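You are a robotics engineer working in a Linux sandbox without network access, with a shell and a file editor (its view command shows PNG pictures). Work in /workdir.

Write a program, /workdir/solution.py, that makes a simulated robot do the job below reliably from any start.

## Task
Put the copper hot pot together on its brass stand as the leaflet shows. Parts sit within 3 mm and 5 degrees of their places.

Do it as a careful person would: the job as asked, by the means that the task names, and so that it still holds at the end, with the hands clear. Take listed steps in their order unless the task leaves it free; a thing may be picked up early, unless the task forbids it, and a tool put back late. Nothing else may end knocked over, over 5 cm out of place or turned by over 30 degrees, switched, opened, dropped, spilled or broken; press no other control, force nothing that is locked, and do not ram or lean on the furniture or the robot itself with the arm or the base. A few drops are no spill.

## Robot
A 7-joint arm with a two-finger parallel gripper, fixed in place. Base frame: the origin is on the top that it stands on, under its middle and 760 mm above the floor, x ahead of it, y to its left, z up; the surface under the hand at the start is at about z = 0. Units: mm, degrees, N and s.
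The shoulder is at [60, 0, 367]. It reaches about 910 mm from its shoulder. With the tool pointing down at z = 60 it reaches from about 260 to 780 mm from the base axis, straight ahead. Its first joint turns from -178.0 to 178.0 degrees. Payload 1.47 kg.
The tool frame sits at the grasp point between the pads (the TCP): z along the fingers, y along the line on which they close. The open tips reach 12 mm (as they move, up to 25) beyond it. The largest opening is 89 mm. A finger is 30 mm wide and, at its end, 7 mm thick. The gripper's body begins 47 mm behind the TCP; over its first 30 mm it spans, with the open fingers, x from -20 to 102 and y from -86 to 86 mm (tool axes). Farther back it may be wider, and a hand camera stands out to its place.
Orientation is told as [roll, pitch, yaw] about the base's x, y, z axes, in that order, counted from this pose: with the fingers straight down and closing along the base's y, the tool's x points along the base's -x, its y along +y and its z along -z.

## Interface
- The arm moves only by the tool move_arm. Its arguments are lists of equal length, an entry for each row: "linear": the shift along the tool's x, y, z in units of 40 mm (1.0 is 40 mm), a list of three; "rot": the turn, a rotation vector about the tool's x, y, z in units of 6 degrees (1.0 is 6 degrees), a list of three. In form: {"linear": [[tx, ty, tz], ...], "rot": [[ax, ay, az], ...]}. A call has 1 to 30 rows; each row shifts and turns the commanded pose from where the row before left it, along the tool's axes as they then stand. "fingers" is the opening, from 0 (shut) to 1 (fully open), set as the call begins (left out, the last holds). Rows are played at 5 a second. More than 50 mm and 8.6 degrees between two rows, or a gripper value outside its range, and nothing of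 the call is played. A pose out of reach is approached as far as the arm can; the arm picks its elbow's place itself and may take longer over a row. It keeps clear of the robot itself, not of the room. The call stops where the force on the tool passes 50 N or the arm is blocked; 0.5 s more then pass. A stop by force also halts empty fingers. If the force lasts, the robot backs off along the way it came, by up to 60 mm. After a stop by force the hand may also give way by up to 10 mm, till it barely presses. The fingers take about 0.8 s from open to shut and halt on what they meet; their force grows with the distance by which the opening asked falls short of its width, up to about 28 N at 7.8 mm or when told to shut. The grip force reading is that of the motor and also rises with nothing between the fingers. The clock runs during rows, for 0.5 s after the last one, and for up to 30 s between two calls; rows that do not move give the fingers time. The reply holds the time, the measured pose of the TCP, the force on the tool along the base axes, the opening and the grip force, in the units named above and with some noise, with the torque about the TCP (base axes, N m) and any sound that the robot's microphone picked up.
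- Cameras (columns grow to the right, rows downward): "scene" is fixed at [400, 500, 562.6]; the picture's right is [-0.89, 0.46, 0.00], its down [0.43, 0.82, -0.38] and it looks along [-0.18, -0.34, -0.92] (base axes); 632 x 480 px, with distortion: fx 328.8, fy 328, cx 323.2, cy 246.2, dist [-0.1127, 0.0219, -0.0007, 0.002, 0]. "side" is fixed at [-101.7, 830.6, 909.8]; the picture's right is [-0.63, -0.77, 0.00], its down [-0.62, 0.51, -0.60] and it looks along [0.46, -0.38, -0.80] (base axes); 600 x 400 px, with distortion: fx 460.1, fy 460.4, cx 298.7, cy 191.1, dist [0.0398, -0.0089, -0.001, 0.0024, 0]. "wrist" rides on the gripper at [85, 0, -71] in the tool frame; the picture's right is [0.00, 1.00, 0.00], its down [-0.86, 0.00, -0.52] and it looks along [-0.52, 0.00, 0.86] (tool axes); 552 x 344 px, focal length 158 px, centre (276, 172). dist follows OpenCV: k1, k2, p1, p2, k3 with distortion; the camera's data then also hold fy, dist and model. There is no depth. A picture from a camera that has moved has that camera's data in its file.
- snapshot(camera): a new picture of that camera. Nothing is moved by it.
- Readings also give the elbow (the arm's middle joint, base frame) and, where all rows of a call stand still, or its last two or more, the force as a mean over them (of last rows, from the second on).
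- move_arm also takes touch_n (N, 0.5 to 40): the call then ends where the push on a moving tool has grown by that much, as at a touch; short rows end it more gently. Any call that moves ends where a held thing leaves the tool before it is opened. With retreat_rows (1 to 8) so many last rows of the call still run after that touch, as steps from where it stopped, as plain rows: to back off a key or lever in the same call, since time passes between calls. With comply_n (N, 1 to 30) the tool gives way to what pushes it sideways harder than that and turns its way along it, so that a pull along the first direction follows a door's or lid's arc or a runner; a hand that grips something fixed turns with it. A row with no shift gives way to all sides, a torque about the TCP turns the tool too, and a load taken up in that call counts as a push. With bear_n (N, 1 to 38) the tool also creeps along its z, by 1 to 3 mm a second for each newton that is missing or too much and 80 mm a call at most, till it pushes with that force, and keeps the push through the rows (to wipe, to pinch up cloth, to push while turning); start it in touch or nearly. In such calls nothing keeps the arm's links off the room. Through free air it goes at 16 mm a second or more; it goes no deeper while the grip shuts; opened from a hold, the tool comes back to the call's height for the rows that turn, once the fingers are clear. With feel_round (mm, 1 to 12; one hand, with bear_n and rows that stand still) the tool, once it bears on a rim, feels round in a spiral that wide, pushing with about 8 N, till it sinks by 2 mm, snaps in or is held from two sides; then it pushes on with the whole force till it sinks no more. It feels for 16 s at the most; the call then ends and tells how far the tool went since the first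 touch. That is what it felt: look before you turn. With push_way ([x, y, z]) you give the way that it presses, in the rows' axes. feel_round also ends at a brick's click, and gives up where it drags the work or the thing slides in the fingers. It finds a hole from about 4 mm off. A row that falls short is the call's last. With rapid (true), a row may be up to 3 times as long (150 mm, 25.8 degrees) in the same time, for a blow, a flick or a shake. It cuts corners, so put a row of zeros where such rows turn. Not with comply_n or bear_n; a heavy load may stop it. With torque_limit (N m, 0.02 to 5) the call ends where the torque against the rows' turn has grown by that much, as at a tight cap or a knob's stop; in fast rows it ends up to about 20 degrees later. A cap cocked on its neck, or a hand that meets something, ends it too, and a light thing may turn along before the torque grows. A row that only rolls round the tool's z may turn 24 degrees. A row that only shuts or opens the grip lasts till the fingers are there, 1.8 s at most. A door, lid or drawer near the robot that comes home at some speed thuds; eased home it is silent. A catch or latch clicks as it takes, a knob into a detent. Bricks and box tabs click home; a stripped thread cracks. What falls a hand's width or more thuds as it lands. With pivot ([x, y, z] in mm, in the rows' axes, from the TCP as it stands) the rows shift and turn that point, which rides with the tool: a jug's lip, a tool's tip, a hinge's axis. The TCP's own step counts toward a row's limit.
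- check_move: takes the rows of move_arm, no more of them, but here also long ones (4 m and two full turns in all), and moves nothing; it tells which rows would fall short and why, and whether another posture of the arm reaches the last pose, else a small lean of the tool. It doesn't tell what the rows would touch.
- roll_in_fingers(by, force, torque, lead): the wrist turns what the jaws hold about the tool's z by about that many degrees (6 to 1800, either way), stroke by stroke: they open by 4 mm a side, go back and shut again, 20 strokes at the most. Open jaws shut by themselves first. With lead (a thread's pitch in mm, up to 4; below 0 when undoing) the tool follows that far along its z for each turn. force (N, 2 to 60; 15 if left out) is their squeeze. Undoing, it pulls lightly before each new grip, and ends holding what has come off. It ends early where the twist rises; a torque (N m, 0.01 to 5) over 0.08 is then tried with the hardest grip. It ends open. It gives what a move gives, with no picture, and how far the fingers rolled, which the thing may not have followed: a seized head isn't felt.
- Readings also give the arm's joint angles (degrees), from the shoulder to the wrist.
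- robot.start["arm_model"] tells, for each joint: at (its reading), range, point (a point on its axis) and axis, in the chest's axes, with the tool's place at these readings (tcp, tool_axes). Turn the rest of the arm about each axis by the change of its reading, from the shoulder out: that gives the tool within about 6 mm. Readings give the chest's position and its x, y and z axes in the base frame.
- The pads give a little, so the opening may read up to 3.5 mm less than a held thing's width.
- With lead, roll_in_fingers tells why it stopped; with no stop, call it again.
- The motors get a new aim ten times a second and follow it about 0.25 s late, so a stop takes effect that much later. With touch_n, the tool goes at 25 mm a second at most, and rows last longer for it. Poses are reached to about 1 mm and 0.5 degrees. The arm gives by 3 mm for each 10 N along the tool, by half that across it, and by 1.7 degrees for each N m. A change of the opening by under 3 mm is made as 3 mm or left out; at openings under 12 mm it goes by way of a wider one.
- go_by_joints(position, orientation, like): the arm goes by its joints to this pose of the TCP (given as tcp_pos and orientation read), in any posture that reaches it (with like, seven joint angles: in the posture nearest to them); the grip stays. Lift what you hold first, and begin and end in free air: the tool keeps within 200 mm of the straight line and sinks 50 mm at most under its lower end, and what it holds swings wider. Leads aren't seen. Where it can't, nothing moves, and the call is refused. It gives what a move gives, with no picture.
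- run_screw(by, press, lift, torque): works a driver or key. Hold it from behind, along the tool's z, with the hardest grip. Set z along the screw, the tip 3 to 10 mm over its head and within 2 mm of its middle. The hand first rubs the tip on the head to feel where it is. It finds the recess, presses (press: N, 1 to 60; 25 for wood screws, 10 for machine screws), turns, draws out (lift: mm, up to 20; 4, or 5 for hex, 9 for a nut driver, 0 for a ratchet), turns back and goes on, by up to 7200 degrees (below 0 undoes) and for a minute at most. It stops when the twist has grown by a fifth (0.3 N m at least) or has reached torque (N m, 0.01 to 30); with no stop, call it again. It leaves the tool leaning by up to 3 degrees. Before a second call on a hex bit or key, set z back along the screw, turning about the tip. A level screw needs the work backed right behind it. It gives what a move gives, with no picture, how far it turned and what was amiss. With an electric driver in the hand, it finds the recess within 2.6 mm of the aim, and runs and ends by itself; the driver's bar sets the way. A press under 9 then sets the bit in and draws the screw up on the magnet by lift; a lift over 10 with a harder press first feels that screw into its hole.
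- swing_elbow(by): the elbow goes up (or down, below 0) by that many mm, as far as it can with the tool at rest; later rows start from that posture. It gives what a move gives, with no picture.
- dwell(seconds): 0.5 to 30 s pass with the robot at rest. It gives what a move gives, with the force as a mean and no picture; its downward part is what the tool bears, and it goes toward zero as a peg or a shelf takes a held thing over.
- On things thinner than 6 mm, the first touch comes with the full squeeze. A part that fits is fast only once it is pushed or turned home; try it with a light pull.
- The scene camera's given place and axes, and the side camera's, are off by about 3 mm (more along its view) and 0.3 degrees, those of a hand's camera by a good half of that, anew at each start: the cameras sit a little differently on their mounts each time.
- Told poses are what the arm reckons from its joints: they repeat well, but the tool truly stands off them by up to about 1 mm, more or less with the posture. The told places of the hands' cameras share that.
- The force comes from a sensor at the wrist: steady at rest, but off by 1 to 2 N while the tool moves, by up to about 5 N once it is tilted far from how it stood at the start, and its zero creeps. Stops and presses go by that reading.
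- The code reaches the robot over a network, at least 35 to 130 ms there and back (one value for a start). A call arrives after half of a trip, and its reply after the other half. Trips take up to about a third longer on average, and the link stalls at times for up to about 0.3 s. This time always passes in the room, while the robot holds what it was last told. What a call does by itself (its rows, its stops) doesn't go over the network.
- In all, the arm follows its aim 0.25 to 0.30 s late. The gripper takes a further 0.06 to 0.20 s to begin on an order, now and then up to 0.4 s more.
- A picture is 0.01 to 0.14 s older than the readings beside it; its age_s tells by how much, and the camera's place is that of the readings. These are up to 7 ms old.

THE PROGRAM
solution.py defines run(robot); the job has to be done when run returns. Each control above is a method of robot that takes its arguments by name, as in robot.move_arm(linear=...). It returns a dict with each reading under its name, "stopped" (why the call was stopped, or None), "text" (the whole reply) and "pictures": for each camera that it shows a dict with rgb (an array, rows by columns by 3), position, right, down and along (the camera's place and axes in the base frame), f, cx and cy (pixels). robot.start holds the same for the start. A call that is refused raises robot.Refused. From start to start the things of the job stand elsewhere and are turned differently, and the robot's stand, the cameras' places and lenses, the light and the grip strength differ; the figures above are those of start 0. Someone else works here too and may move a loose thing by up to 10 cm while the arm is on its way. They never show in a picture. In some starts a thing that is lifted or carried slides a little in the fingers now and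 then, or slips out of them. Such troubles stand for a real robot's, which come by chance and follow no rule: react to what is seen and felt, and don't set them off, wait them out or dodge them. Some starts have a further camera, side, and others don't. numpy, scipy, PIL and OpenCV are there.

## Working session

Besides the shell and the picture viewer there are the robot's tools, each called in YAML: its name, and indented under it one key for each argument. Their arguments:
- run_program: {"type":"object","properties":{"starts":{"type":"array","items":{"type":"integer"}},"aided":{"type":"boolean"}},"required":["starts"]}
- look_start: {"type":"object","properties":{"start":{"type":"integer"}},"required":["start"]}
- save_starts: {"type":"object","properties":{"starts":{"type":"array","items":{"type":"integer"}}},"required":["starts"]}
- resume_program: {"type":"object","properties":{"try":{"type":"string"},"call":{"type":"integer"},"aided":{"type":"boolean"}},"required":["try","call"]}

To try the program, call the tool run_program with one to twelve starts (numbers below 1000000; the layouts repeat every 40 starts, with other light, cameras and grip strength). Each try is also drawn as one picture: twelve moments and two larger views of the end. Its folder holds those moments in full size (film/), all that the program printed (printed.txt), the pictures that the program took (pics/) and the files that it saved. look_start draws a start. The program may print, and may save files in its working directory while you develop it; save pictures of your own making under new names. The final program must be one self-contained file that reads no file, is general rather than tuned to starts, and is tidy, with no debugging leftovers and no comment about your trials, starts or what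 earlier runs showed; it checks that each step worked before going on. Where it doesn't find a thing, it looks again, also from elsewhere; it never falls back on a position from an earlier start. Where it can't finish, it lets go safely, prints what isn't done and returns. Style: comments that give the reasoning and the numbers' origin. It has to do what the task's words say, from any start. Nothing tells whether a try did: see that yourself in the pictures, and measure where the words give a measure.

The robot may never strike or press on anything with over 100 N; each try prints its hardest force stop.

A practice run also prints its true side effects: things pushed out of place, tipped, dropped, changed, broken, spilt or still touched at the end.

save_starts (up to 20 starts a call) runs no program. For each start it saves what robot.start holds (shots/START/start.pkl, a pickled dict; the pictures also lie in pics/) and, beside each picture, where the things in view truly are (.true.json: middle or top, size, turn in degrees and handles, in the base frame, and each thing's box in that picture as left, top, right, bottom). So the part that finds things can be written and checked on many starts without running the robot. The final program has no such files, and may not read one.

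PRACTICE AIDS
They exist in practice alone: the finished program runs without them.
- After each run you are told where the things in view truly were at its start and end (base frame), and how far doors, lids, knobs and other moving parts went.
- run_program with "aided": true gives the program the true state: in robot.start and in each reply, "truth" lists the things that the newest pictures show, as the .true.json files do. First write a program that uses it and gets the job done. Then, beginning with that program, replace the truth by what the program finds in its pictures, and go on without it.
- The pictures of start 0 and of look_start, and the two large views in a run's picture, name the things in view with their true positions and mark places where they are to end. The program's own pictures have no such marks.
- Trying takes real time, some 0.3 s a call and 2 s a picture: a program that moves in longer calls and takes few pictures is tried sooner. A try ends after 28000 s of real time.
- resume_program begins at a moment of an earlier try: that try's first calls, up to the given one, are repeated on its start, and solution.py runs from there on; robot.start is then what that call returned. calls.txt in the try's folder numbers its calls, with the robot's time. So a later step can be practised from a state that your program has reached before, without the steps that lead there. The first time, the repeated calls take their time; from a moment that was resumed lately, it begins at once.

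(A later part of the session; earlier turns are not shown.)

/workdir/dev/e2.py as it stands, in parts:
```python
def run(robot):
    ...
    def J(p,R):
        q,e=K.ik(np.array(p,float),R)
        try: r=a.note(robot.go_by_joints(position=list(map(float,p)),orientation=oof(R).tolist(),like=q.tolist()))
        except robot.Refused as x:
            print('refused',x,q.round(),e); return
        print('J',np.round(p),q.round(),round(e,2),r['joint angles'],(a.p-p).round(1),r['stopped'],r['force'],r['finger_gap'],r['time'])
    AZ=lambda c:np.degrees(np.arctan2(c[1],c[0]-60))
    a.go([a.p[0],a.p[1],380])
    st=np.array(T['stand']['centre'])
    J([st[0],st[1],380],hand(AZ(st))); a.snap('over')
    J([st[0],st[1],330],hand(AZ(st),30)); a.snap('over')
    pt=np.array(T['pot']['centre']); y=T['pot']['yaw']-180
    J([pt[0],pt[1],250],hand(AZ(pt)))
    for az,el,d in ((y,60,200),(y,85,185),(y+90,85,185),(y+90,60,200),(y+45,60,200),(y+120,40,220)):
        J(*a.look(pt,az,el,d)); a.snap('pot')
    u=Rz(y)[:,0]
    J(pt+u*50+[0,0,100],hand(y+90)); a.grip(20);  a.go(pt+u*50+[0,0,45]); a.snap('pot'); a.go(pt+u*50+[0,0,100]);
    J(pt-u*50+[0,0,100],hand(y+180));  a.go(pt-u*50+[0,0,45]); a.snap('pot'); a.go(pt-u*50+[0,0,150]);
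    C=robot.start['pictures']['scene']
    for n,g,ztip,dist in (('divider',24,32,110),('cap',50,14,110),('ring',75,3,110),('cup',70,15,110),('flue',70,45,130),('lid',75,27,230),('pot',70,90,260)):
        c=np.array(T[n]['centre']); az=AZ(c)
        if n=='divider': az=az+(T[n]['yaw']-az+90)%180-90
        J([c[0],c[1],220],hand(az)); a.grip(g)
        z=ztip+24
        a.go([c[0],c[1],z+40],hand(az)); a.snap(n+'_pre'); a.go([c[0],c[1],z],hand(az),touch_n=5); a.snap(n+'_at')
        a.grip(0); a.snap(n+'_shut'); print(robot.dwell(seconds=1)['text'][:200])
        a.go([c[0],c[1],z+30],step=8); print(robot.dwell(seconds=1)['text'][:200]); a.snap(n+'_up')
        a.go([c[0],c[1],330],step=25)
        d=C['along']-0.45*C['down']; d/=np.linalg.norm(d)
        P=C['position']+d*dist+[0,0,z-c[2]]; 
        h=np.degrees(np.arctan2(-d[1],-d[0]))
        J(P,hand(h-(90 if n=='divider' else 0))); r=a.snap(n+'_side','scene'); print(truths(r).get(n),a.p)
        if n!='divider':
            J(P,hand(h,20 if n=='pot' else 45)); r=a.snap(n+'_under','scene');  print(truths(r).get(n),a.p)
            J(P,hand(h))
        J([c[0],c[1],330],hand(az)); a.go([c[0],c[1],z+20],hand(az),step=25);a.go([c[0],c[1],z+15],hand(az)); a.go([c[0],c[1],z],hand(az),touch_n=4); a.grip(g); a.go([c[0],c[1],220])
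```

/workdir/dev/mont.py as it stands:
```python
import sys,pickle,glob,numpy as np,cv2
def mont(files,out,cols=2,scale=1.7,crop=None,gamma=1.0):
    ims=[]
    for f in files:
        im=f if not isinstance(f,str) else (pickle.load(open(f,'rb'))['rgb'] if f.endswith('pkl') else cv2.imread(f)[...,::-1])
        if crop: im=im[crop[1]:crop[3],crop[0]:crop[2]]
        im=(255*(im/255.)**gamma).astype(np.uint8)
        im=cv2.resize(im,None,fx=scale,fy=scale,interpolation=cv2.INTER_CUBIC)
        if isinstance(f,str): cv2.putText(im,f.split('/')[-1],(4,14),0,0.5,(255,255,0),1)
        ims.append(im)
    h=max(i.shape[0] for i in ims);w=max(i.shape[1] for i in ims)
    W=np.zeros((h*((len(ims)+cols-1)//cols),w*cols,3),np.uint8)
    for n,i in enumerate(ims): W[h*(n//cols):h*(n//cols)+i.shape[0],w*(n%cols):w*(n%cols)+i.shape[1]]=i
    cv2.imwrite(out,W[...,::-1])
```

View /tmp/a.png

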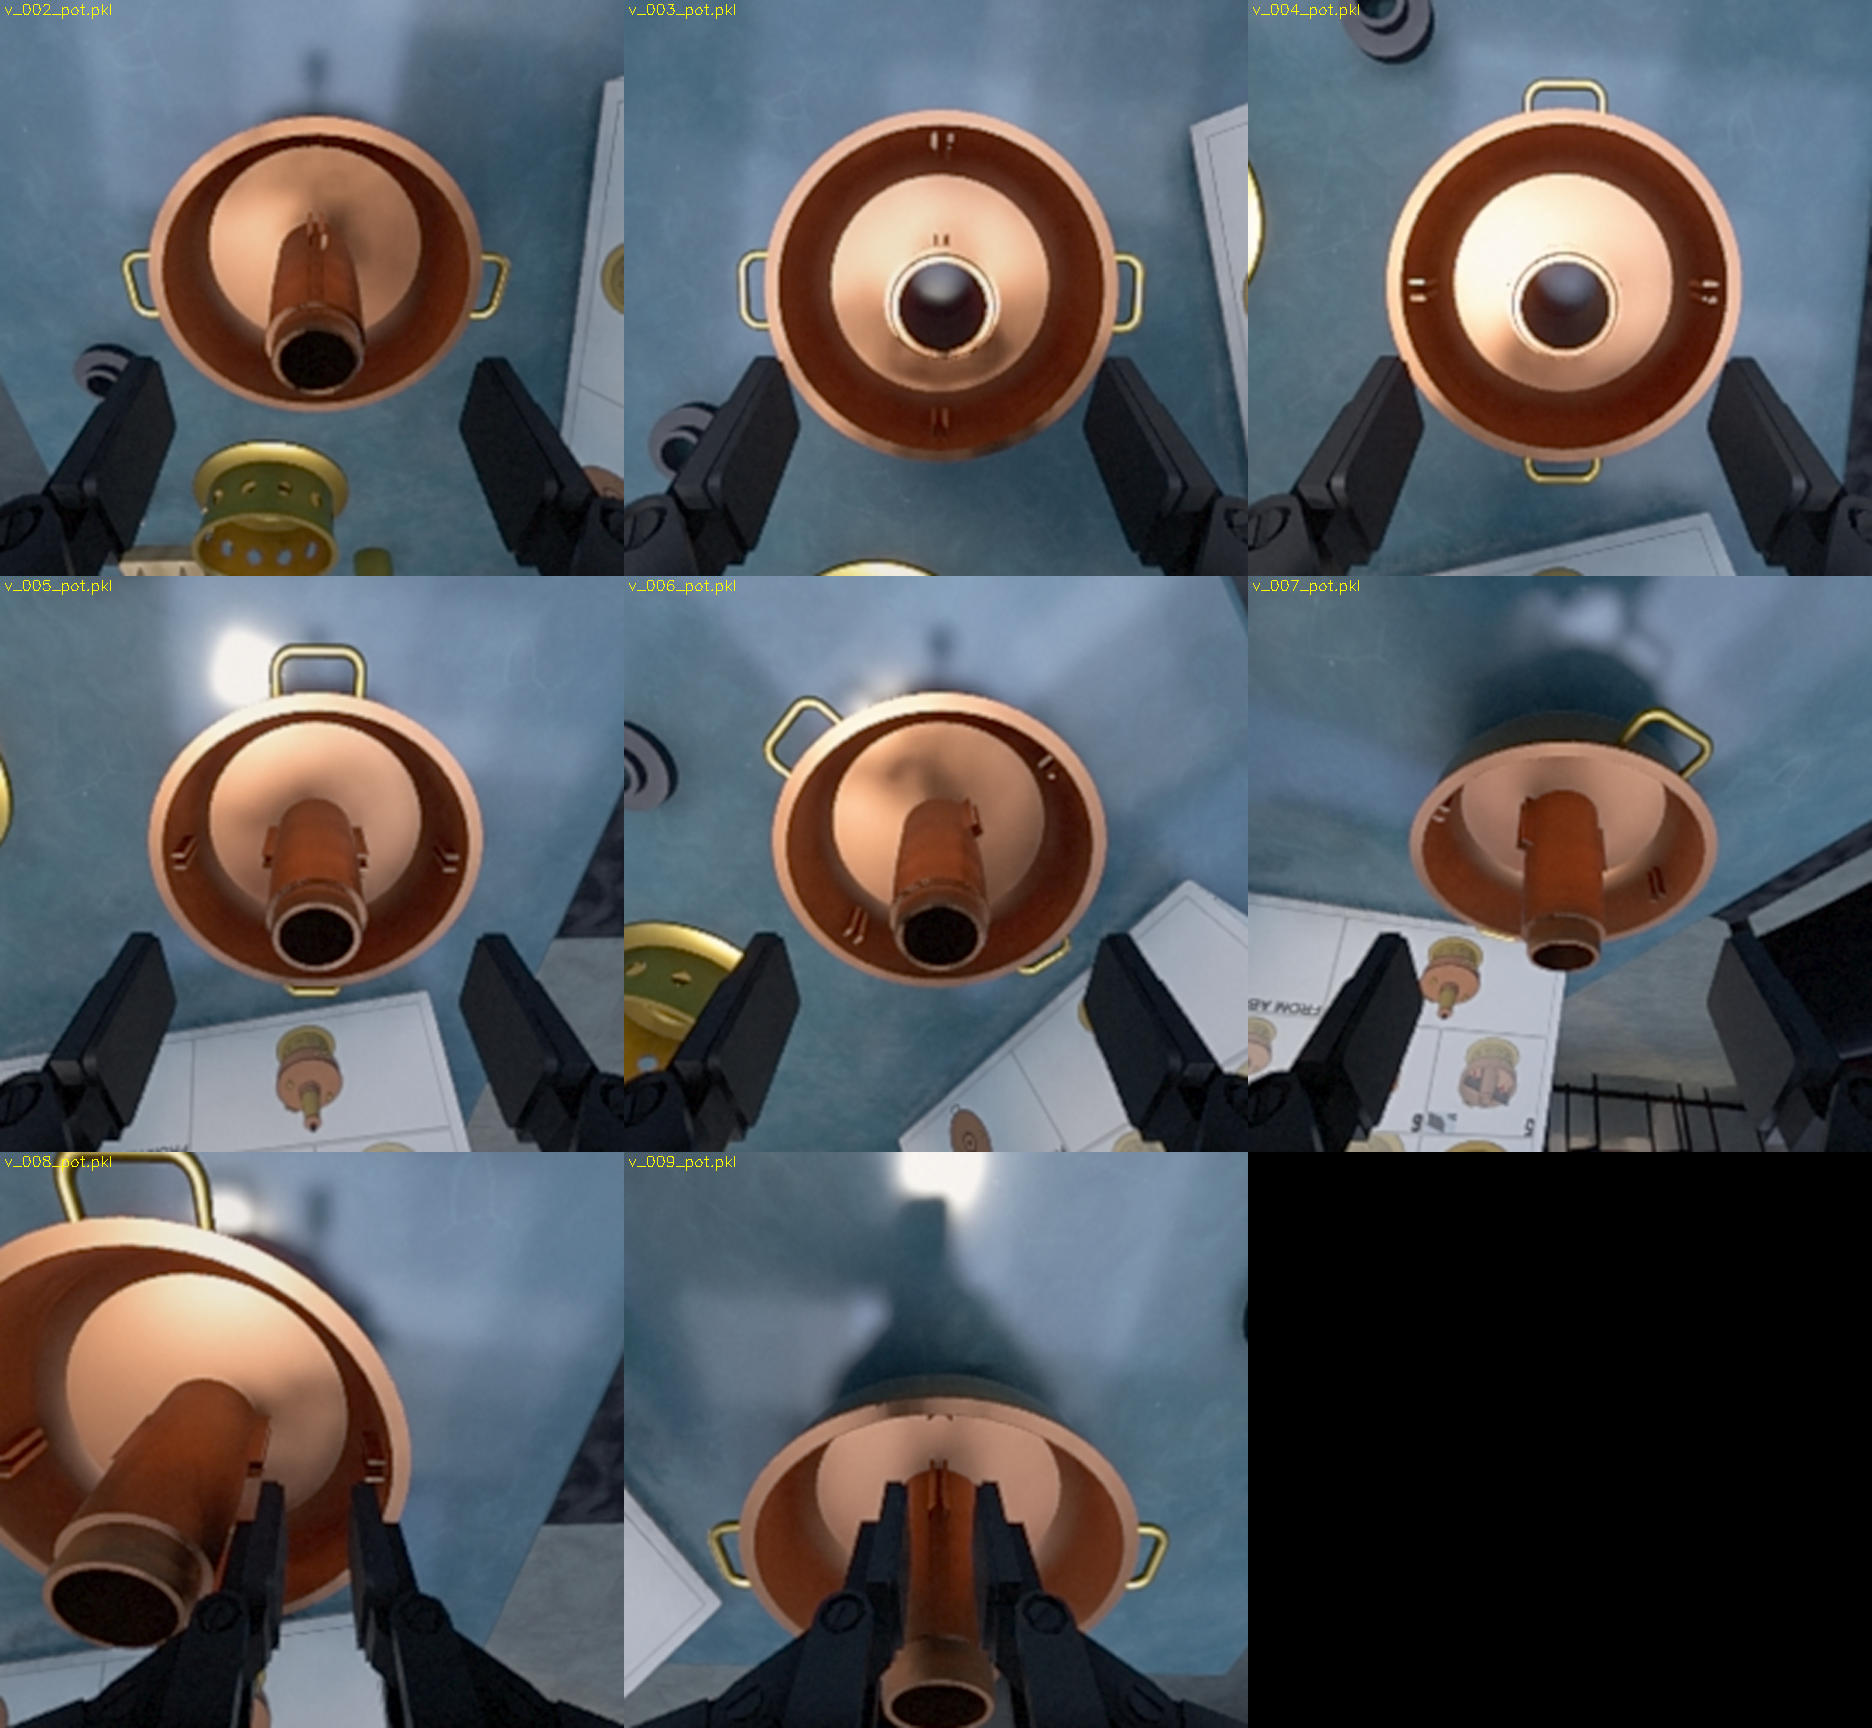

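View /tmp/b.png

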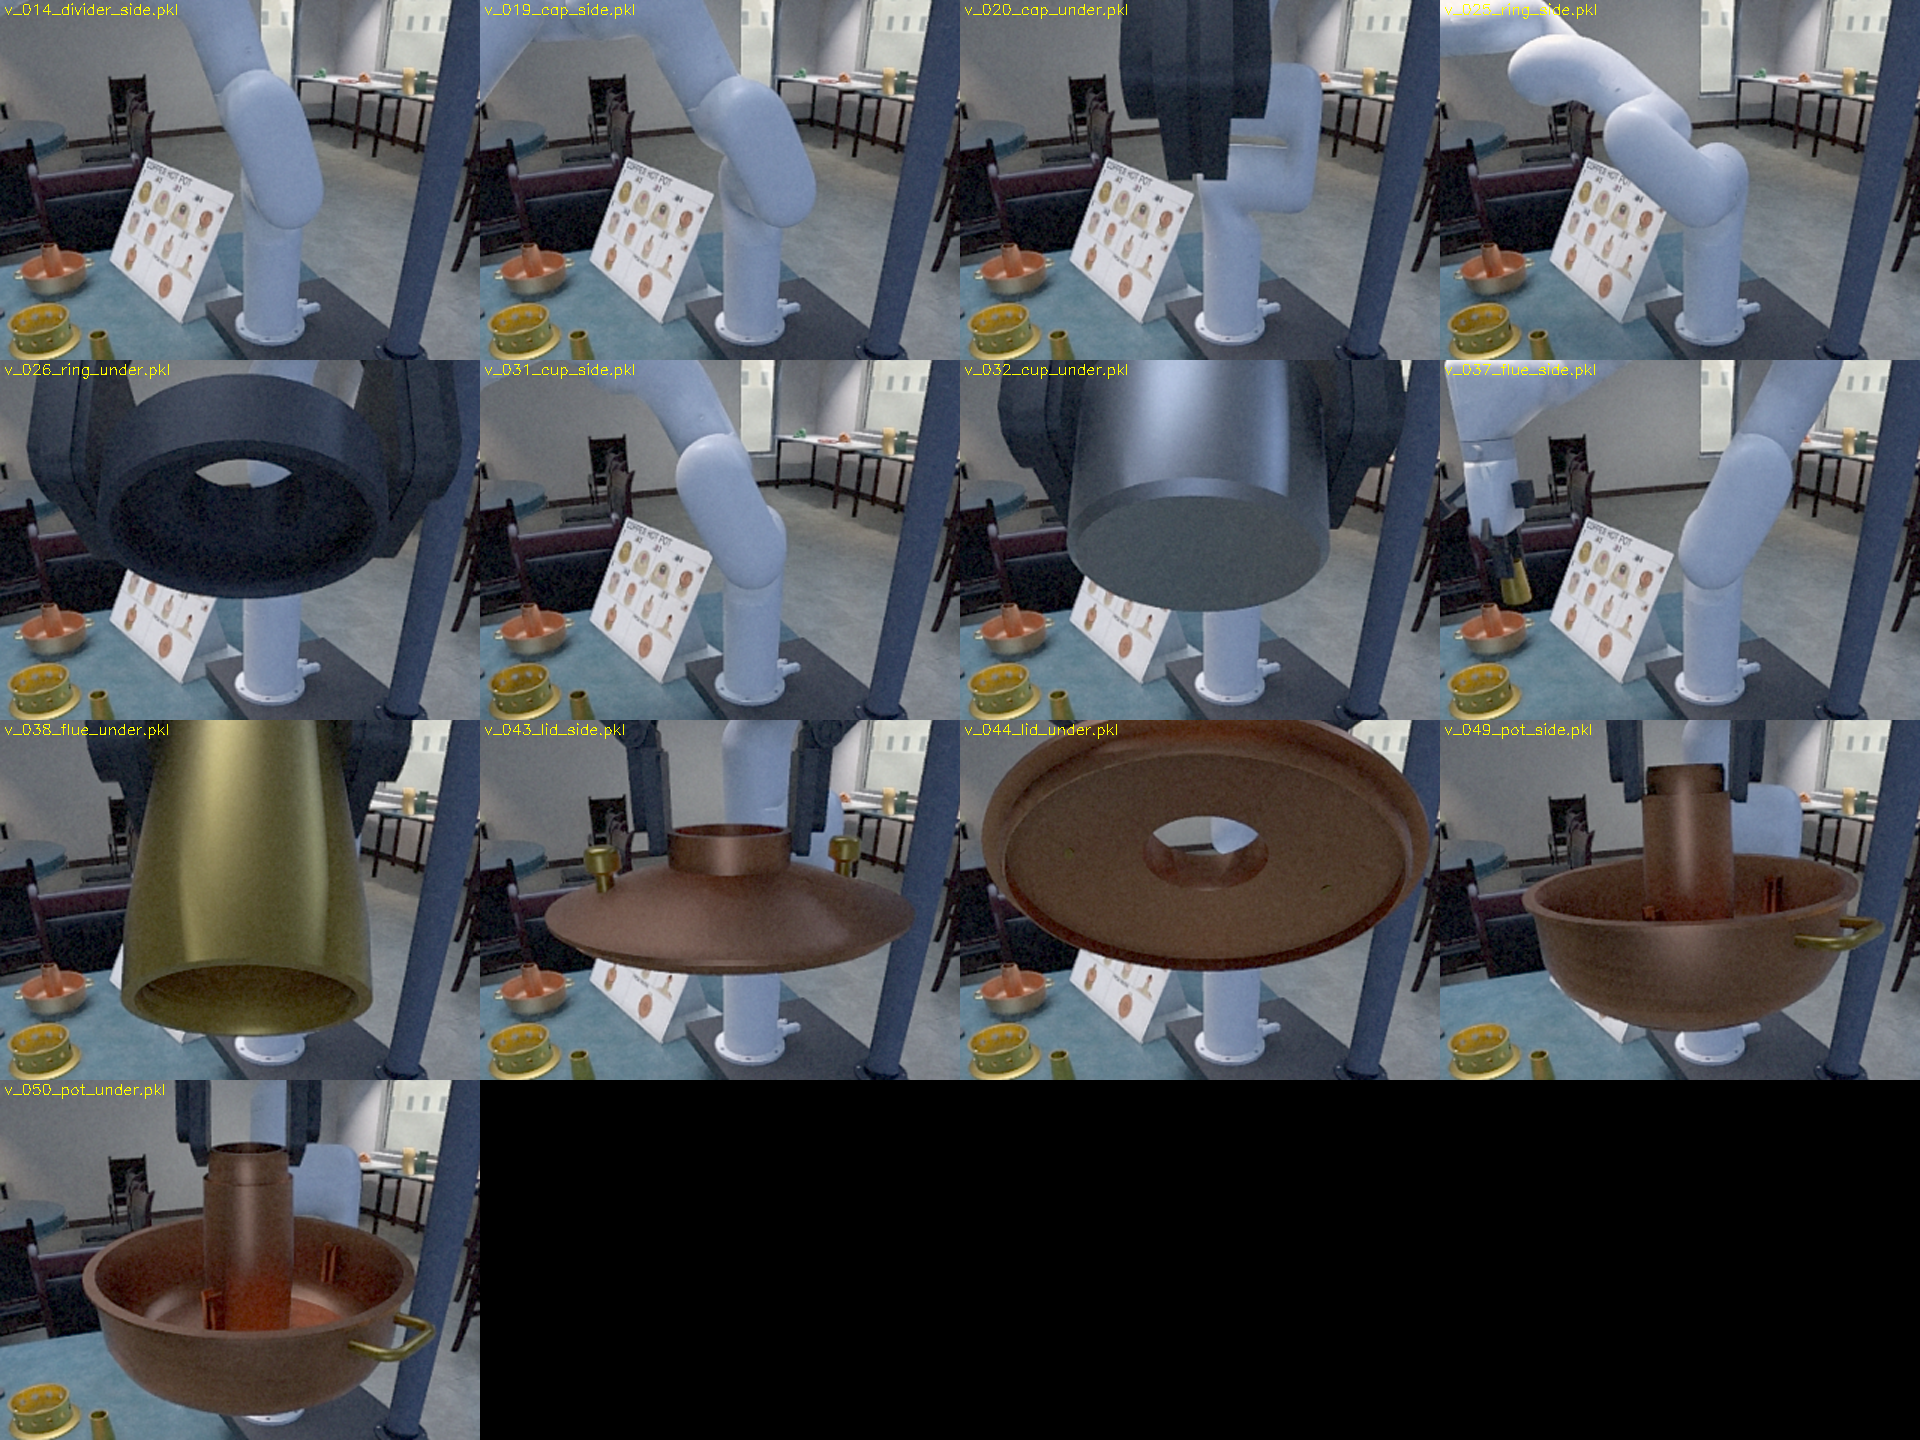

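```bash
cd /workdir/dev; python3 -c "
from mont import *
g=lambda p:sorted(glob.glob('../runs/005_start9/v_*'+p+'*'))
mont(g('_up')+g('cap_shut'),'/tmp/a.png',4,2.4,(176,110,376,310),0.6)
"; cd ..; python3 - <<'E'
s=open('dev/e2.py').read()
i=s.index("    J([st[0],st[1],330]"); j=s.index("    C=robot.start")
s=s[:i]+s[j:]
s=s.replace("(('divider',24,32,110),('cap',50,14,110),('ring',75,3,110),('cup',70,15,110),('flue',70,45,130),('lid',75,27,230),('pot',70,90,260))","(('divider',24,37,150),('cap',50,16,150),('ring',75,3,150),('cup',70,15,150),('flue',70,45,160),('pot',70,55,230))")
s=s.replace("d=C['along']-0.45*C['down']; d/=np.linalg.norm(d)","d=C['along']*[1,1,0]; d/=np.linalg.norm(d)").replace("[0,0,z-c[2]]","[0,0,z-(c[2] if n!='pot' else 10)-(20 if n=='flue' else 0)]")
s=s.replace("if n!='divider':","if n=='cap':")
open('dev/e3.py','w').write(s)
E
cat dev/lib0.py dev/e3.py > solution.py
```

```text
(no output)
```

View /tmp/a.png

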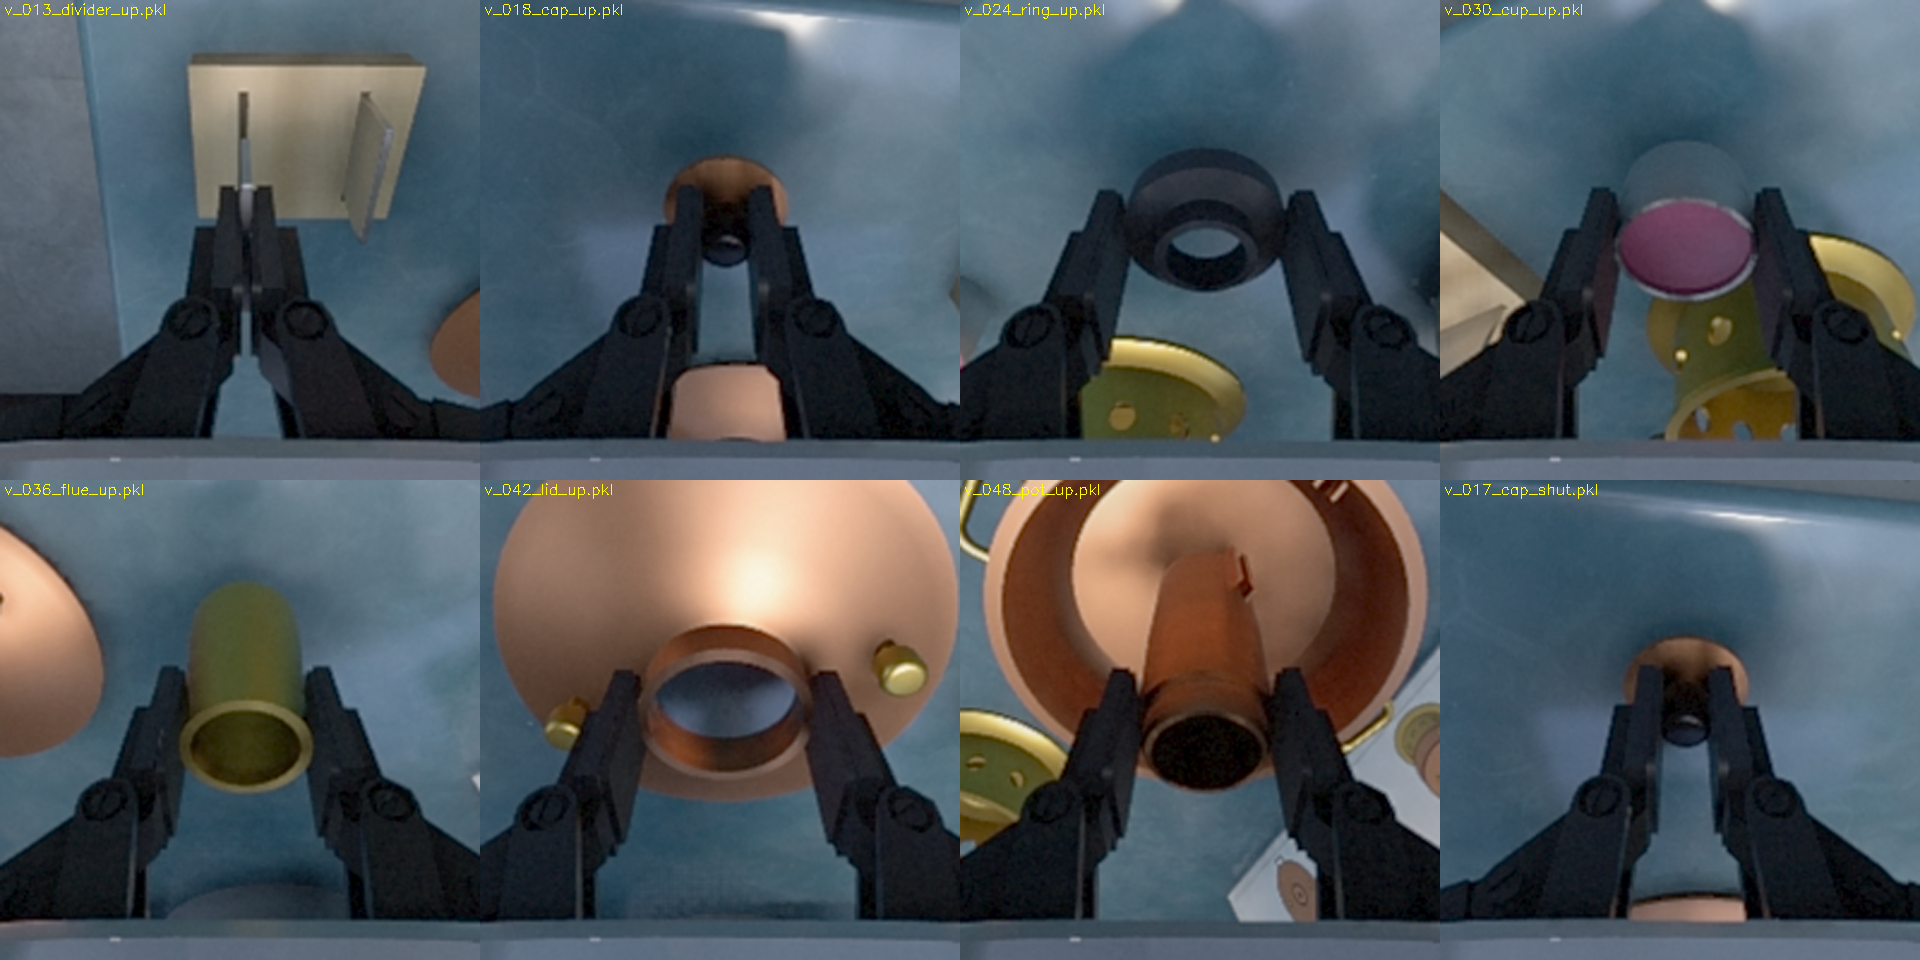

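run_program:
  starts: [49]
  aided: true

```text
start 49: the program ran to its end; ended at 157 s after 132 calls; force stops 0; side effects: none; picture: runs/006_start49/film.png
truly, at the start (base frame, mm): steel fuel cup middle [589.0, -310.0, 15.0], turned 157.0 degrees; black flame ring middle [561.0, -463.0, 10.0], turned -85.0 degrees; copper chimney pot middle [398.0, -557.0, 56.0], turned 87.0 degrees; steel divider middle [612.0, -165.0, 27.0], turned -90.0 degrees; steel divider middle [564.0, -164.0, 27.0], turned 90.0 degrees; copper ring lid middle [403.0, -13.0, 19.0], turned 99.0 degrees; brass flue middle [350.0, -163.0, 33.0], turned 47.0 degrees; damper cap middle [635.0, -3.0, 15.0], turned 14.0 degrees; brass burner stand middle [454.0, -296.0, 29.0], turned 85.0 degrees; divider rack middle [588.0, -165.0, 9.0], turned 90.0 degrees
truly, at the end (base frame, mm): steel fuel cup middle [589.0, -311.0, 15.0], turned 157.0 degrees; black flame ring middle [561.0, -463.0, 10.0], turned -85.0 degrees; copper chimney pot middle [398.0, -557.0, 56.0], turned 86.0 degrees; steel divider middle [610.0, -166.0, 27.0], turned -90.0 degrees; steel divider middle [563.0, -164.0, 27.0], turned 90.0 degrees; copper ring lid middle [403.0, -13.0, 19.0], turned 99.0 degrees; brass flue middle [351.0, -164.0, 33.0], turned 43.0 degrees; damper cap middle [635.0, -4.0, 15.0], turned 14.0 degrees; leaflet middle [109.0, -456.0, 133.0], turned 101.0 degrees; brass burner stand middle [454.0, -296.0, 29.0], turned 85.0 degrees
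-0.17 -0.1 ] None [-28.1, -17.2, -1.2, 154.0, -1.0, 42.8, 0.7] [0.3, 0.2, -0.2] 70.4 0.0 [] 131.4
J [ 398. -557.  220.] [-59.  42.   0.  75.  -0.  63.  -0.] 0.0 [-57.6, 41.8, -1.6, 74.7, 1.0, 63.4, -0.7] [ 0.4 -0.3  0.1] None [0.4, 0.1, 0.0] 70.4 134.5
grip 70 70.4 0.0 [398.4, -557.3, 220.1] [0.5, 0.3, 0.0] [-0.04, 0.07, -0.01] None
go [ 398. -557.  119.] err [-0.2  1.1 -0.2] [ 0.09  0.05 -0.25] None [-57.3, 49.8, -1.9, 78.3, 1.8, 52.0, -0.7] [0.1, 0.2, -0.5] 70.4 0.2 [] 137.3
go [ 398. -557.   79.] err [ 0.5 -0.3  0.3] [ 0.    0.   -0.25] None [-57.3, 54.3, -1.9, 77.3, 2.1, 48.4, -0.8] [0.3, 0.1, 0.0] 70.4 0.0 [] 139.6
grip 0 45.5 20.1 [398.6, -557.3, 79.1] [0.0, -0.9, 0.2] [0.04, -0.06, -0.03] None
time: 143.0
tcp_pos: [398.6, -557.2, 79.1]
orientation: [-0.1, 0.0, 121.4]
force: [0.3, -0.4, 0.1]
mean force: [0.47, -0.5, 0.49]
ft_torque: [-0.08, 0.19, -0.03]
finger_gap: 45.5
grip_force: 20.1
join
go [ 398. -557.  109.] err [-0.6  0.6 -0.8] [ 0.09  0.05 -0.  ] None [-57.3, 50.9, -2.0, 78.2, 2.1, 51.0, -1.3] [0.6, 0.3, -5.2] 45.5 19.7 [] 144.6
time: 146.1
tcp_pos: [397.4, -556.5, 108.3]
orientation: [0.0, -0.1, 121.4]
force: [0.5, 0.2, -5.1]
mean force: [0.51, 0.17, -5.18]
ft_torque: [-0.02, 0.08, 0.0]
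finger_gap: 45.5
grip_force: 20.0
join
go [ 398. -557.  330.] err [-1.  -0.6 -0.3] [ 0.  -0.  -0.1] None [-56.8, 39.0, -3.5, 61.3, 2.2, 79.9, -1.2] [0.5, 0.4, -4.8] 45.5 19.7 [] 148.7
refused it found no way there; nothing moved [-70.  27.   0.  23.   0.  94.  98.] 103.41834954086028
{'name': 'copper chimney pot', 'centre': [397.0, -557.0, 307.0], 'size': [164.0, 207.0, 112.0], 'yaw': 86.0, 'tilt': 1, 'foot_top_z': [250.0, 365.0]} [ 397.  -557.6  329.7]
J [ 398. -557.  330.] [-59.  39.   0.  62.   0.  80.  -0.] 0.0 [-56.7, 39.1, -3.5, 61.2, 2.2, 79.8, -1.1] [ 0.3 -0.2 -0.6] None [0.3, 0.3, -5.0] 45.5 149.6
go [ 398. -557.   99.] err [ 0.8 -1.   1.8] [-0.09 -0.05  0.15] None [-57.7, 52.0, -1.5, 77.7, 1.5, 50.3, -1.0] [0.2, -0.1, -4.5] 45.5 19.7 [] 152.3
go [ 398. -557.   94.] err [-1.   0.8 -1.3] [ 0.09  0.05 -0.35] None [-57.7, 52.5, -1.6, 78.2, 1.7, 49.4, -0.6] [0.5, 0.3, -4.8] 45.5 19.9 [] 153.1
go [ 398. -557.   79.] err [0.4 0.1 0.5] [0.   0.   0.15] None [-57.7, 54.2, -1.5, 77.4, 1.6, 48.4, -1.0] [0.3, -0.1, -4.8] 45.5 19.3 [] 154.2
grip 70 69.7 0.0 [398.4, -556.8, 79.5] [0.5, 0.5, 0.3] [-0.07, 0.08, 0.0] None
go [ 398. -557.  220.] err [-0.4  0.5 -0.3] [-0.09 -0.05  0.  ] None [-57.1, 41.8, -2.4, 74.9, 1.8, 63.4, -1.1] [0.4, 0.1, 0.2] 69.7 0.0 [] 156.9
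```

run_program:
  starts: [9]
  aided: true

```text
start 9: the program ran to its end; ended at 159 s after 132 calls; force stops 0; side effects: none; picture: runs/007_start9/film.png
truly, at the start (base frame, mm): steel fuel cup middle [589.0, -310.0, 15.0], turned 157.0 degrees; black flame ring middle [561.0, -463.0, 10.0], turned -85.0 degrees; copper chimney pot middle [398.0, -557.0, 56.0], turned 87.0 degrees; steel divider middle [612.0, -165.0, 27.0], turned -90.0 degrees; steel divider middle [564.0, -164.0, 27.0], turned 90.0 degrees; copper ring lid middle [403.0, -13.0, 19.0], turned 99.0 degrees; brass flue middle [350.0, -163.0, 33.0], turned 47.0 degrees; damper cap middle [635.0, -3.0, 15.0], turned 14.0 degrees; leaflet middle [109.0, -456.0, 133.0], turned 101.0 degrees; brass burner stand middle [454.0, -296.0, 29.0], turned 85.0 degrees
truly, at the end (base frame, mm): steel fuel cup middle [589.0, -310.0, 15.0], turned 160.0 degrees; black flame ring middle [560.0, -463.0, 10.0], turned -85.0 degrees; copper chimney pot middle [398.0, -557.0, 56.0], turned 86.0 degrees; steel divider middle [612.0, -165.0, 27.0], turned -90.0 degrees; steel divider middle [564.0, -164.0, 27.0], turned 90.0 degrees; copper ring lid middle [403.0, -13.0, 19.0], turned 99.0 degrees; brass flue middle [351.0, -162.0, 33.0], turned 44.0 degrees; damper cap middle [632.0, -4.0, 15.0], turned 15.0 degrees; leaflet middle [109.0, -456.0, 133.0], turned 101.0 degrees; brass burner stand middle [454.0, -296.0, 29.0], turned 85.0 degrees
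17  0.  ] None [-27.2, -17.3, -2.4, 154.0, -0.6, 42.8, 0.3] [-0.4, -0.3, 0.0] 70.4 0.0 [] 134.7
J [ 398. -557.  220.] [-59.  42.   0.  75.   0.  64.   0.] 0.0 [-57.7, 41.8, -1.6, 74.8, 1.1, 63.3, -0.7] [-0.2 -0.2 -0.5] None [-0.1, 0.0, 0.0] 70.4 137.0
grip 70 70.4 0.0 [397.9, -557.3, 219.6] [0.0, 0.2, 0.0] [-0.04, 0.01, 0.0] None
go [ 398. -557.  119.] err [-0.2  0.6  0.3] [0.   0.   0.05] None [-57.4, 49.7, -1.9, 78.4, 1.8, 51.9, -1.1] [0.0, 0.2, 0.0] 70.4 0.1 [] 139.2
go [ 398. -557.   79.] err [ 0.3 -0.1  0.7] [-0.09 -0.05  0.05] None [-57.4, 54.1, -1.9, 77.6, 2.1, 48.3, -1.2] [0.1, 0.0, 0.2] 70.4 0.0 [] 141.4
grip 0 45.6 27.7 [398.4, -557.5, 79.3] [0.7, -0.2, 0.4] [-0.14, 0.25, 0.04] None
time: 144.8
tcp_pos: [398.4, -557.5, 79.3]
orientation: [0.0, 0.1, 120.9]
force: [0.3, -1.1, 0.0]
mean force: [0.43, -0.63, 0.33]
ft_torque: [0.01, -0.13, -0.07]
finger_gap: 45.6
grip_force: 27.6
join
go [ 398. -557.  109.] err [-0.2  0.7 -0.8] [ 0.09  0.05 -0.  ] None [-57.1, 50.8, -2.2, 78.4, 2.2, 50.8, -0.9] [0.0, -0.2, -5.0] 45.6 27.8 [] 146.3
time: 147.8
tcp_pos: [397.9, -556.5, 108.3]
orientation: [0.0, 0.0, 121.0]
force: [0.0, 0.2, -5.0]
mean force: [0.04, -0.01, -5.06]
ft_torque: [-0.04, -0.01, 0.0]
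finger_gap: 45.6
grip_force: 27.8
joi
go [ 398. -557.  330.] err [ 0.5 -0.8 -0.1] [ 0.   0.  -0.1] None [-56.6, 39.2, -3.6, 61.1, 2.3, 79.9, -0.8] [0.8, 0.4, -4.5] 45.6 27.6 [] 150.4
refused it found no way there; nothing moved [ 61.  29.   0.  23.  -0. 125.  -4.] 7.659021757764476
{'name': 'copper chimney pot', 'centre': [398.0, -557.0, 307.0], 'size': [164.0, 207.0, 112.0], 'yaw': 86.0, 'tilt': 0, 'foot_top_z': [250.0, 364.0]} [ 398.5 -557.8  329.9]
J [ 398. -557.  330.] [-59.  39.   0.  61.   0.  80.   0.] 0.0 [-56.6, 38.9, -3.7, 61.6, 2.3, 79.5, -0.8] [-0.2 -0.3 -0.3] None [0.4, 0.4, -5.2] 45.6 151.4
go [ 398. -557.   99.] err [-0.5  0.   0.1] [-0.09 -0.05  0.25] None [-57.6, 51.9, -1.6, 78.1, 1.6, 49.9, -1.1] [0.2, 0.0, -4.4] 45.6 27.4 [] 154.0
go [ 398. -557.   94.] err [ 0.2 -0.1 -0.2] [-0.09 -0.05  0.25] None [-57.6, 52.5, -1.6, 77.9, 1.6, 49.5, -1.1] [0.3, -0.1, -4.8] 45.6 27.2 [] 154.8
go [ 398. -557.   79.] err [ 0.9 -0.2  0.1] [ 0.09  0.05 -0.25] None [-57.4, 54.3, -1.7, 77.2, 1.8, 48.5, -0.6] [0.1, -0.2, -3.8] 45.6 28.4 [] 155.9
grip 70 69.6 0.1 [398.0, -556.7, 79.2] [-0.1, 0.2, 0.3] [-0.02, -0.01, 0.0] None
go [ 398. -557.  220.] err [ 0.5 -0.5  0.9] [-0.09 -0.05 -0.  ] None [-56.9, 41.9, -2.7, 74.4, 2.0, 63.7, -0.7] [0.1, 0.0, 0.3] 69.6 0.0 [] 158.7
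```

```bash
cd /workdir; grep -E "^grip 0|^\{|refus|left|stopped" runs/006_start49/printed.txt runs/007_start9/printed.txt -h| cut -c1-200; cd dev; python3 -c "
from mont import *
g=lambda p:sorted(glob.glob('../runs/007_start9/v_*'+p+'*'))
mont(sorted(g('_side')+g('_under')),'/tmp/b.png',3,2.4,(186,0,446,170),0.6)
"
```

```text
grip 0 2.8 16.7 [611.0, -164.3, 59.6] [0.2, 0.2, 0.0] [0.01, -0.04, -0.01] None
refused it found no way there; nothing moved [ -78.   28.    0.   23.    0.   97. -179.] 92.90588515607048
{'name': 'steel divider', 'centre': [611.0, -165.0, 296.0], 'size': [52.0, 3.0, 41.0], 'yaw': -90.0, 'tilt': 0, 'foot_top_z': [276.0, 317.0]} [ 611.5 -164.6  329.4]
grip 0 15.6 19.6 [634.5, -3.3, 40.1] [-0.1, 0.3, 0.4] [-0.01, 0.0, 0.0] None
refused it found no way there; nothing moved [-78.  29.   0.  23.   0.  98.  91.] 89.68357477404713
{'name': 'damper cap', 'centre': [636.0, -5.0, 305.0], 'size': [42.0, 42.0, 30.0], 'yaw': 14.0, 'tilt': 0, 'foot_top_z': [290.0, 321.0]} [635.4  -4.  330.6]
refused it found no way there; nothing moved [-57.  37.   0.  21. -59. 102.  77.] 52.97283283553498
{'name': 'damper cap', 'centre': [636.0, -5.0, 305.0], 'size': [42.0, 42.0, 30.0], 'yaw': 14.0, 'tilt': 0, 'foot_top_z': [290.0, 321.0]} [635.4  -4.  330.6]
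refused it found no way there; nothing moved [-78.  29.   0.  23.   0.  98.  91.] 89.68357477404713
go [635.  -3.  40.] err [-0.4 -0.2  0.2] [-0.2  0.  -0.3] stopped in row 1: the force on the tool changed by as much as was asked; the commanded pose now lies on the row's line, as far along as the to
grip 0 51.3 20.3 [561.5, -463.6, 27.3] [0.2, 0.2, 0.0] [-0.04, 0.02, -0.01] None
refused it found no way there; nothing moved [-78.  29.   0.  23.   0.  98.  91.] 86.86119074416553
{'name': 'black flame ring', 'centre': [560.0, -462.0, 312.0], 'size': [52.0, 52.0, 20.0], 'yaw': -85.0, 'tilt': 0, 'foot_top_z': [302.0, 322.0]} [ 560.1 -462.1  329.3]
grip 0 43.7 19.9 [588.3, -310.1, 38.7] [0.4, 0.0, 0.5] [-0.01, 0.07, 0.0] None
refused it found no way there; nothing moved [-78.  29.   0.  23.   0.  98.  91.] 89.33023982306446
{'name': 'steel fuel cup', 'centre': [589.0, -311.0, 306.0], 'size': [44.0, 44.0, 30.0], 'yaw': 157.0, 'tilt': 0, 'foot_top_z': [291.0, 321.0]} [ 588.9 -309.9  329.2]
grip 0 38.9 20.0 [350.2, -163.0, 68.7] [0.2, -0.1, 0.0] [0.01, 0.02, 0.0] None
refused it found no way there; nothing moved [-77.  29.   0.  23.   0.  98.  92.] 86.27534047288047
{'name': 'brass flue', 'centre': [349.0, -163.0, 294.0], 'size': [46.0, 46.0, 66.0], 'yaw': 46.0, 'tilt': 0, 'foot_top_z': [261.0, 327.0]} [ 349.3 -163.3  329.9]
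grip 0 45.5 20.1 [398.6, -557.3, 79.1] [0.0, -0.9, 0.2] [0.04, -0.06, -0.03] None
refused it found no way there; nothing moved [-70.  27.   0.  23.   0.  94.  98.] 103.41834954086028
{'name': 'copper chimney pot', 'centre': [397.0, -557.0, 307.0], 'size': [164.0, 207.0, 112.0], 'yaw': 86.0, 'tilt': 1, 'foot_top_z': [250.0, 365.0]} [ 397.  -557.6  329.7]
grip 0 2.8 25.3 [612.3, -165.1, 61.5] [0.0, 0.1, 0.0] [-0.02, 0.02, 0.0] None
refused it found no way there; nothing moved [ 62.  36.   0.  23.  -0. 114.  86.] 19.96872550169356
{'name': 'steel divider', 'centre': [611.0, -164.0, 296.0], 'size': [52.0, 3.0, 41.0], 'yaw': -90.0, 'tilt': 0, 'foot_top_z': [276.0, 317.0]} [ 610.9 -164.5  330.7]
go [ 612. -165.   61.] err [-0.1  0.4 11.8] [ 0.2 -0.3 -0. ] stopped in row 1: the force on the tool changed by as much as was asked; the commanded pose now lies on the row's line, as far along as the
grip 0 15.6 28.1 [635.5, -2.9, 40.1] [0.3, 0.4, -0.1] [-0.07, 0.03, -0.01] None
refused it found no way there; nothing moved [ 62.  36.   0.  23.  -0. 114.  -4.] 17.33860442320878
{'name': 'damper cap', 'centre': [634.0, -5.0, 306.0], 'size': [42.0, 42.0, 30.0], 'yaw': 14.0, 'tilt': 0, 'foot_top_z': [290.0, 321.0]} [634.8  -4.2 330.7]
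{'name': 'damper cap', 'centre': [346.0, 531.0, 565.0], 'size': [42.0, 42.0, 30.0], 'yaw': 84.0, 'tilt': 39, 'foot_top_z': [538.0, 593.0]} [338.3 513.4 587.5]
refused it found no way there; nothing moved [ 62.  36.   0.  23.  -0. 114.  -4.] 17.33860442320878
go [635.  -3.  40.] err [-0.5 -0.5  5.6] [-0.1 -0.1 -0.1] stopped in row 1: the force on the tool changed by as much as was asked; the commanded pose now lies on the row's line, as far along as the to
grip 0 51.2 27.5 [560.7, -463.3, 26.7] [0.2, 0.3, 0.0] [-0.03, 0.02, 0.0] None
refused it found no way there; nothing moved [ 62.  37.   0.  23.  -0. 115.  -4.] 15.05458874793612
{'name': 'black flame ring', 'centre': [562.0, -463.0, 314.0], 'size': [52.0, 52.0, 20.0], 'yaw': -85.0, 'tilt': 0, 'foot_top_z': [304.0, 324.0]} [ 561.8 -462.1  328.8]
grip 0 43.6 27.7 [588.9, -310.2, 38.4] [-0.1, 0.0, 0.2] [0.0, 0.0, 0.0] None
refused it found no way there; nothing moved [ 62.  36.   0.  23.  -0. 114.  -4.] 17.0517308645168
{'name': 'steel fuel cup', 'centre': [590.0, -311.0, 307.0], 'size': [44.0, 44.0, 30.0], 'yaw': 157.0, 'tilt': 0, 'foot_top_z': [292.0, 322.0]} [ 590.1 -310.7  330.3]
go [ 589. -310.   39.] err [ 0.2 -0.3  2.8] [-0.05 -0.09 -0.03] stopped in row 1: the force on the tool changed by as much as was asked; the commanded pose now lies on the row's line, as far along as 
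grip 0 38.0 27.8 [349.8, -163.3, 69.1] [0.0, -0.3, 0.1] [-0.02, 0.01, 0.0] None
refused it found no way there; nothing moved [ 62.  37.   0.  23.  -0. 116.  -4.] 11.687468588698714
{'name': 'brass flue', 'centre': [350.0, -163.0, 294.0], 'size': [46.0, 46.0, 66.0], 'yaw': 44.0, 'tilt': 0, 'foot_top_z': [261.0, 327.0]} [ 349.3 -162.9  329.3]
grip 0 45.6 27.7 [398.4, -557.5, 79.3] [0.7, -0.2, 0.4] [-0.14, 0.25, 0.04] None
refused it found no way there; nothing moved [ 61.  29.   0.  23.  -0. 125.  -4.] 7.659021757764476
{'name': 'copper chimney pot', 'centre': [398.0, -557.0, 307.0], 'size': [164.0, 207.0, 112.0], 'yaw': 86.0, 'tilt': 0, 'foot_top_z': [250.0, 364.0]} [ 398.5 -557.8  329.9]
```

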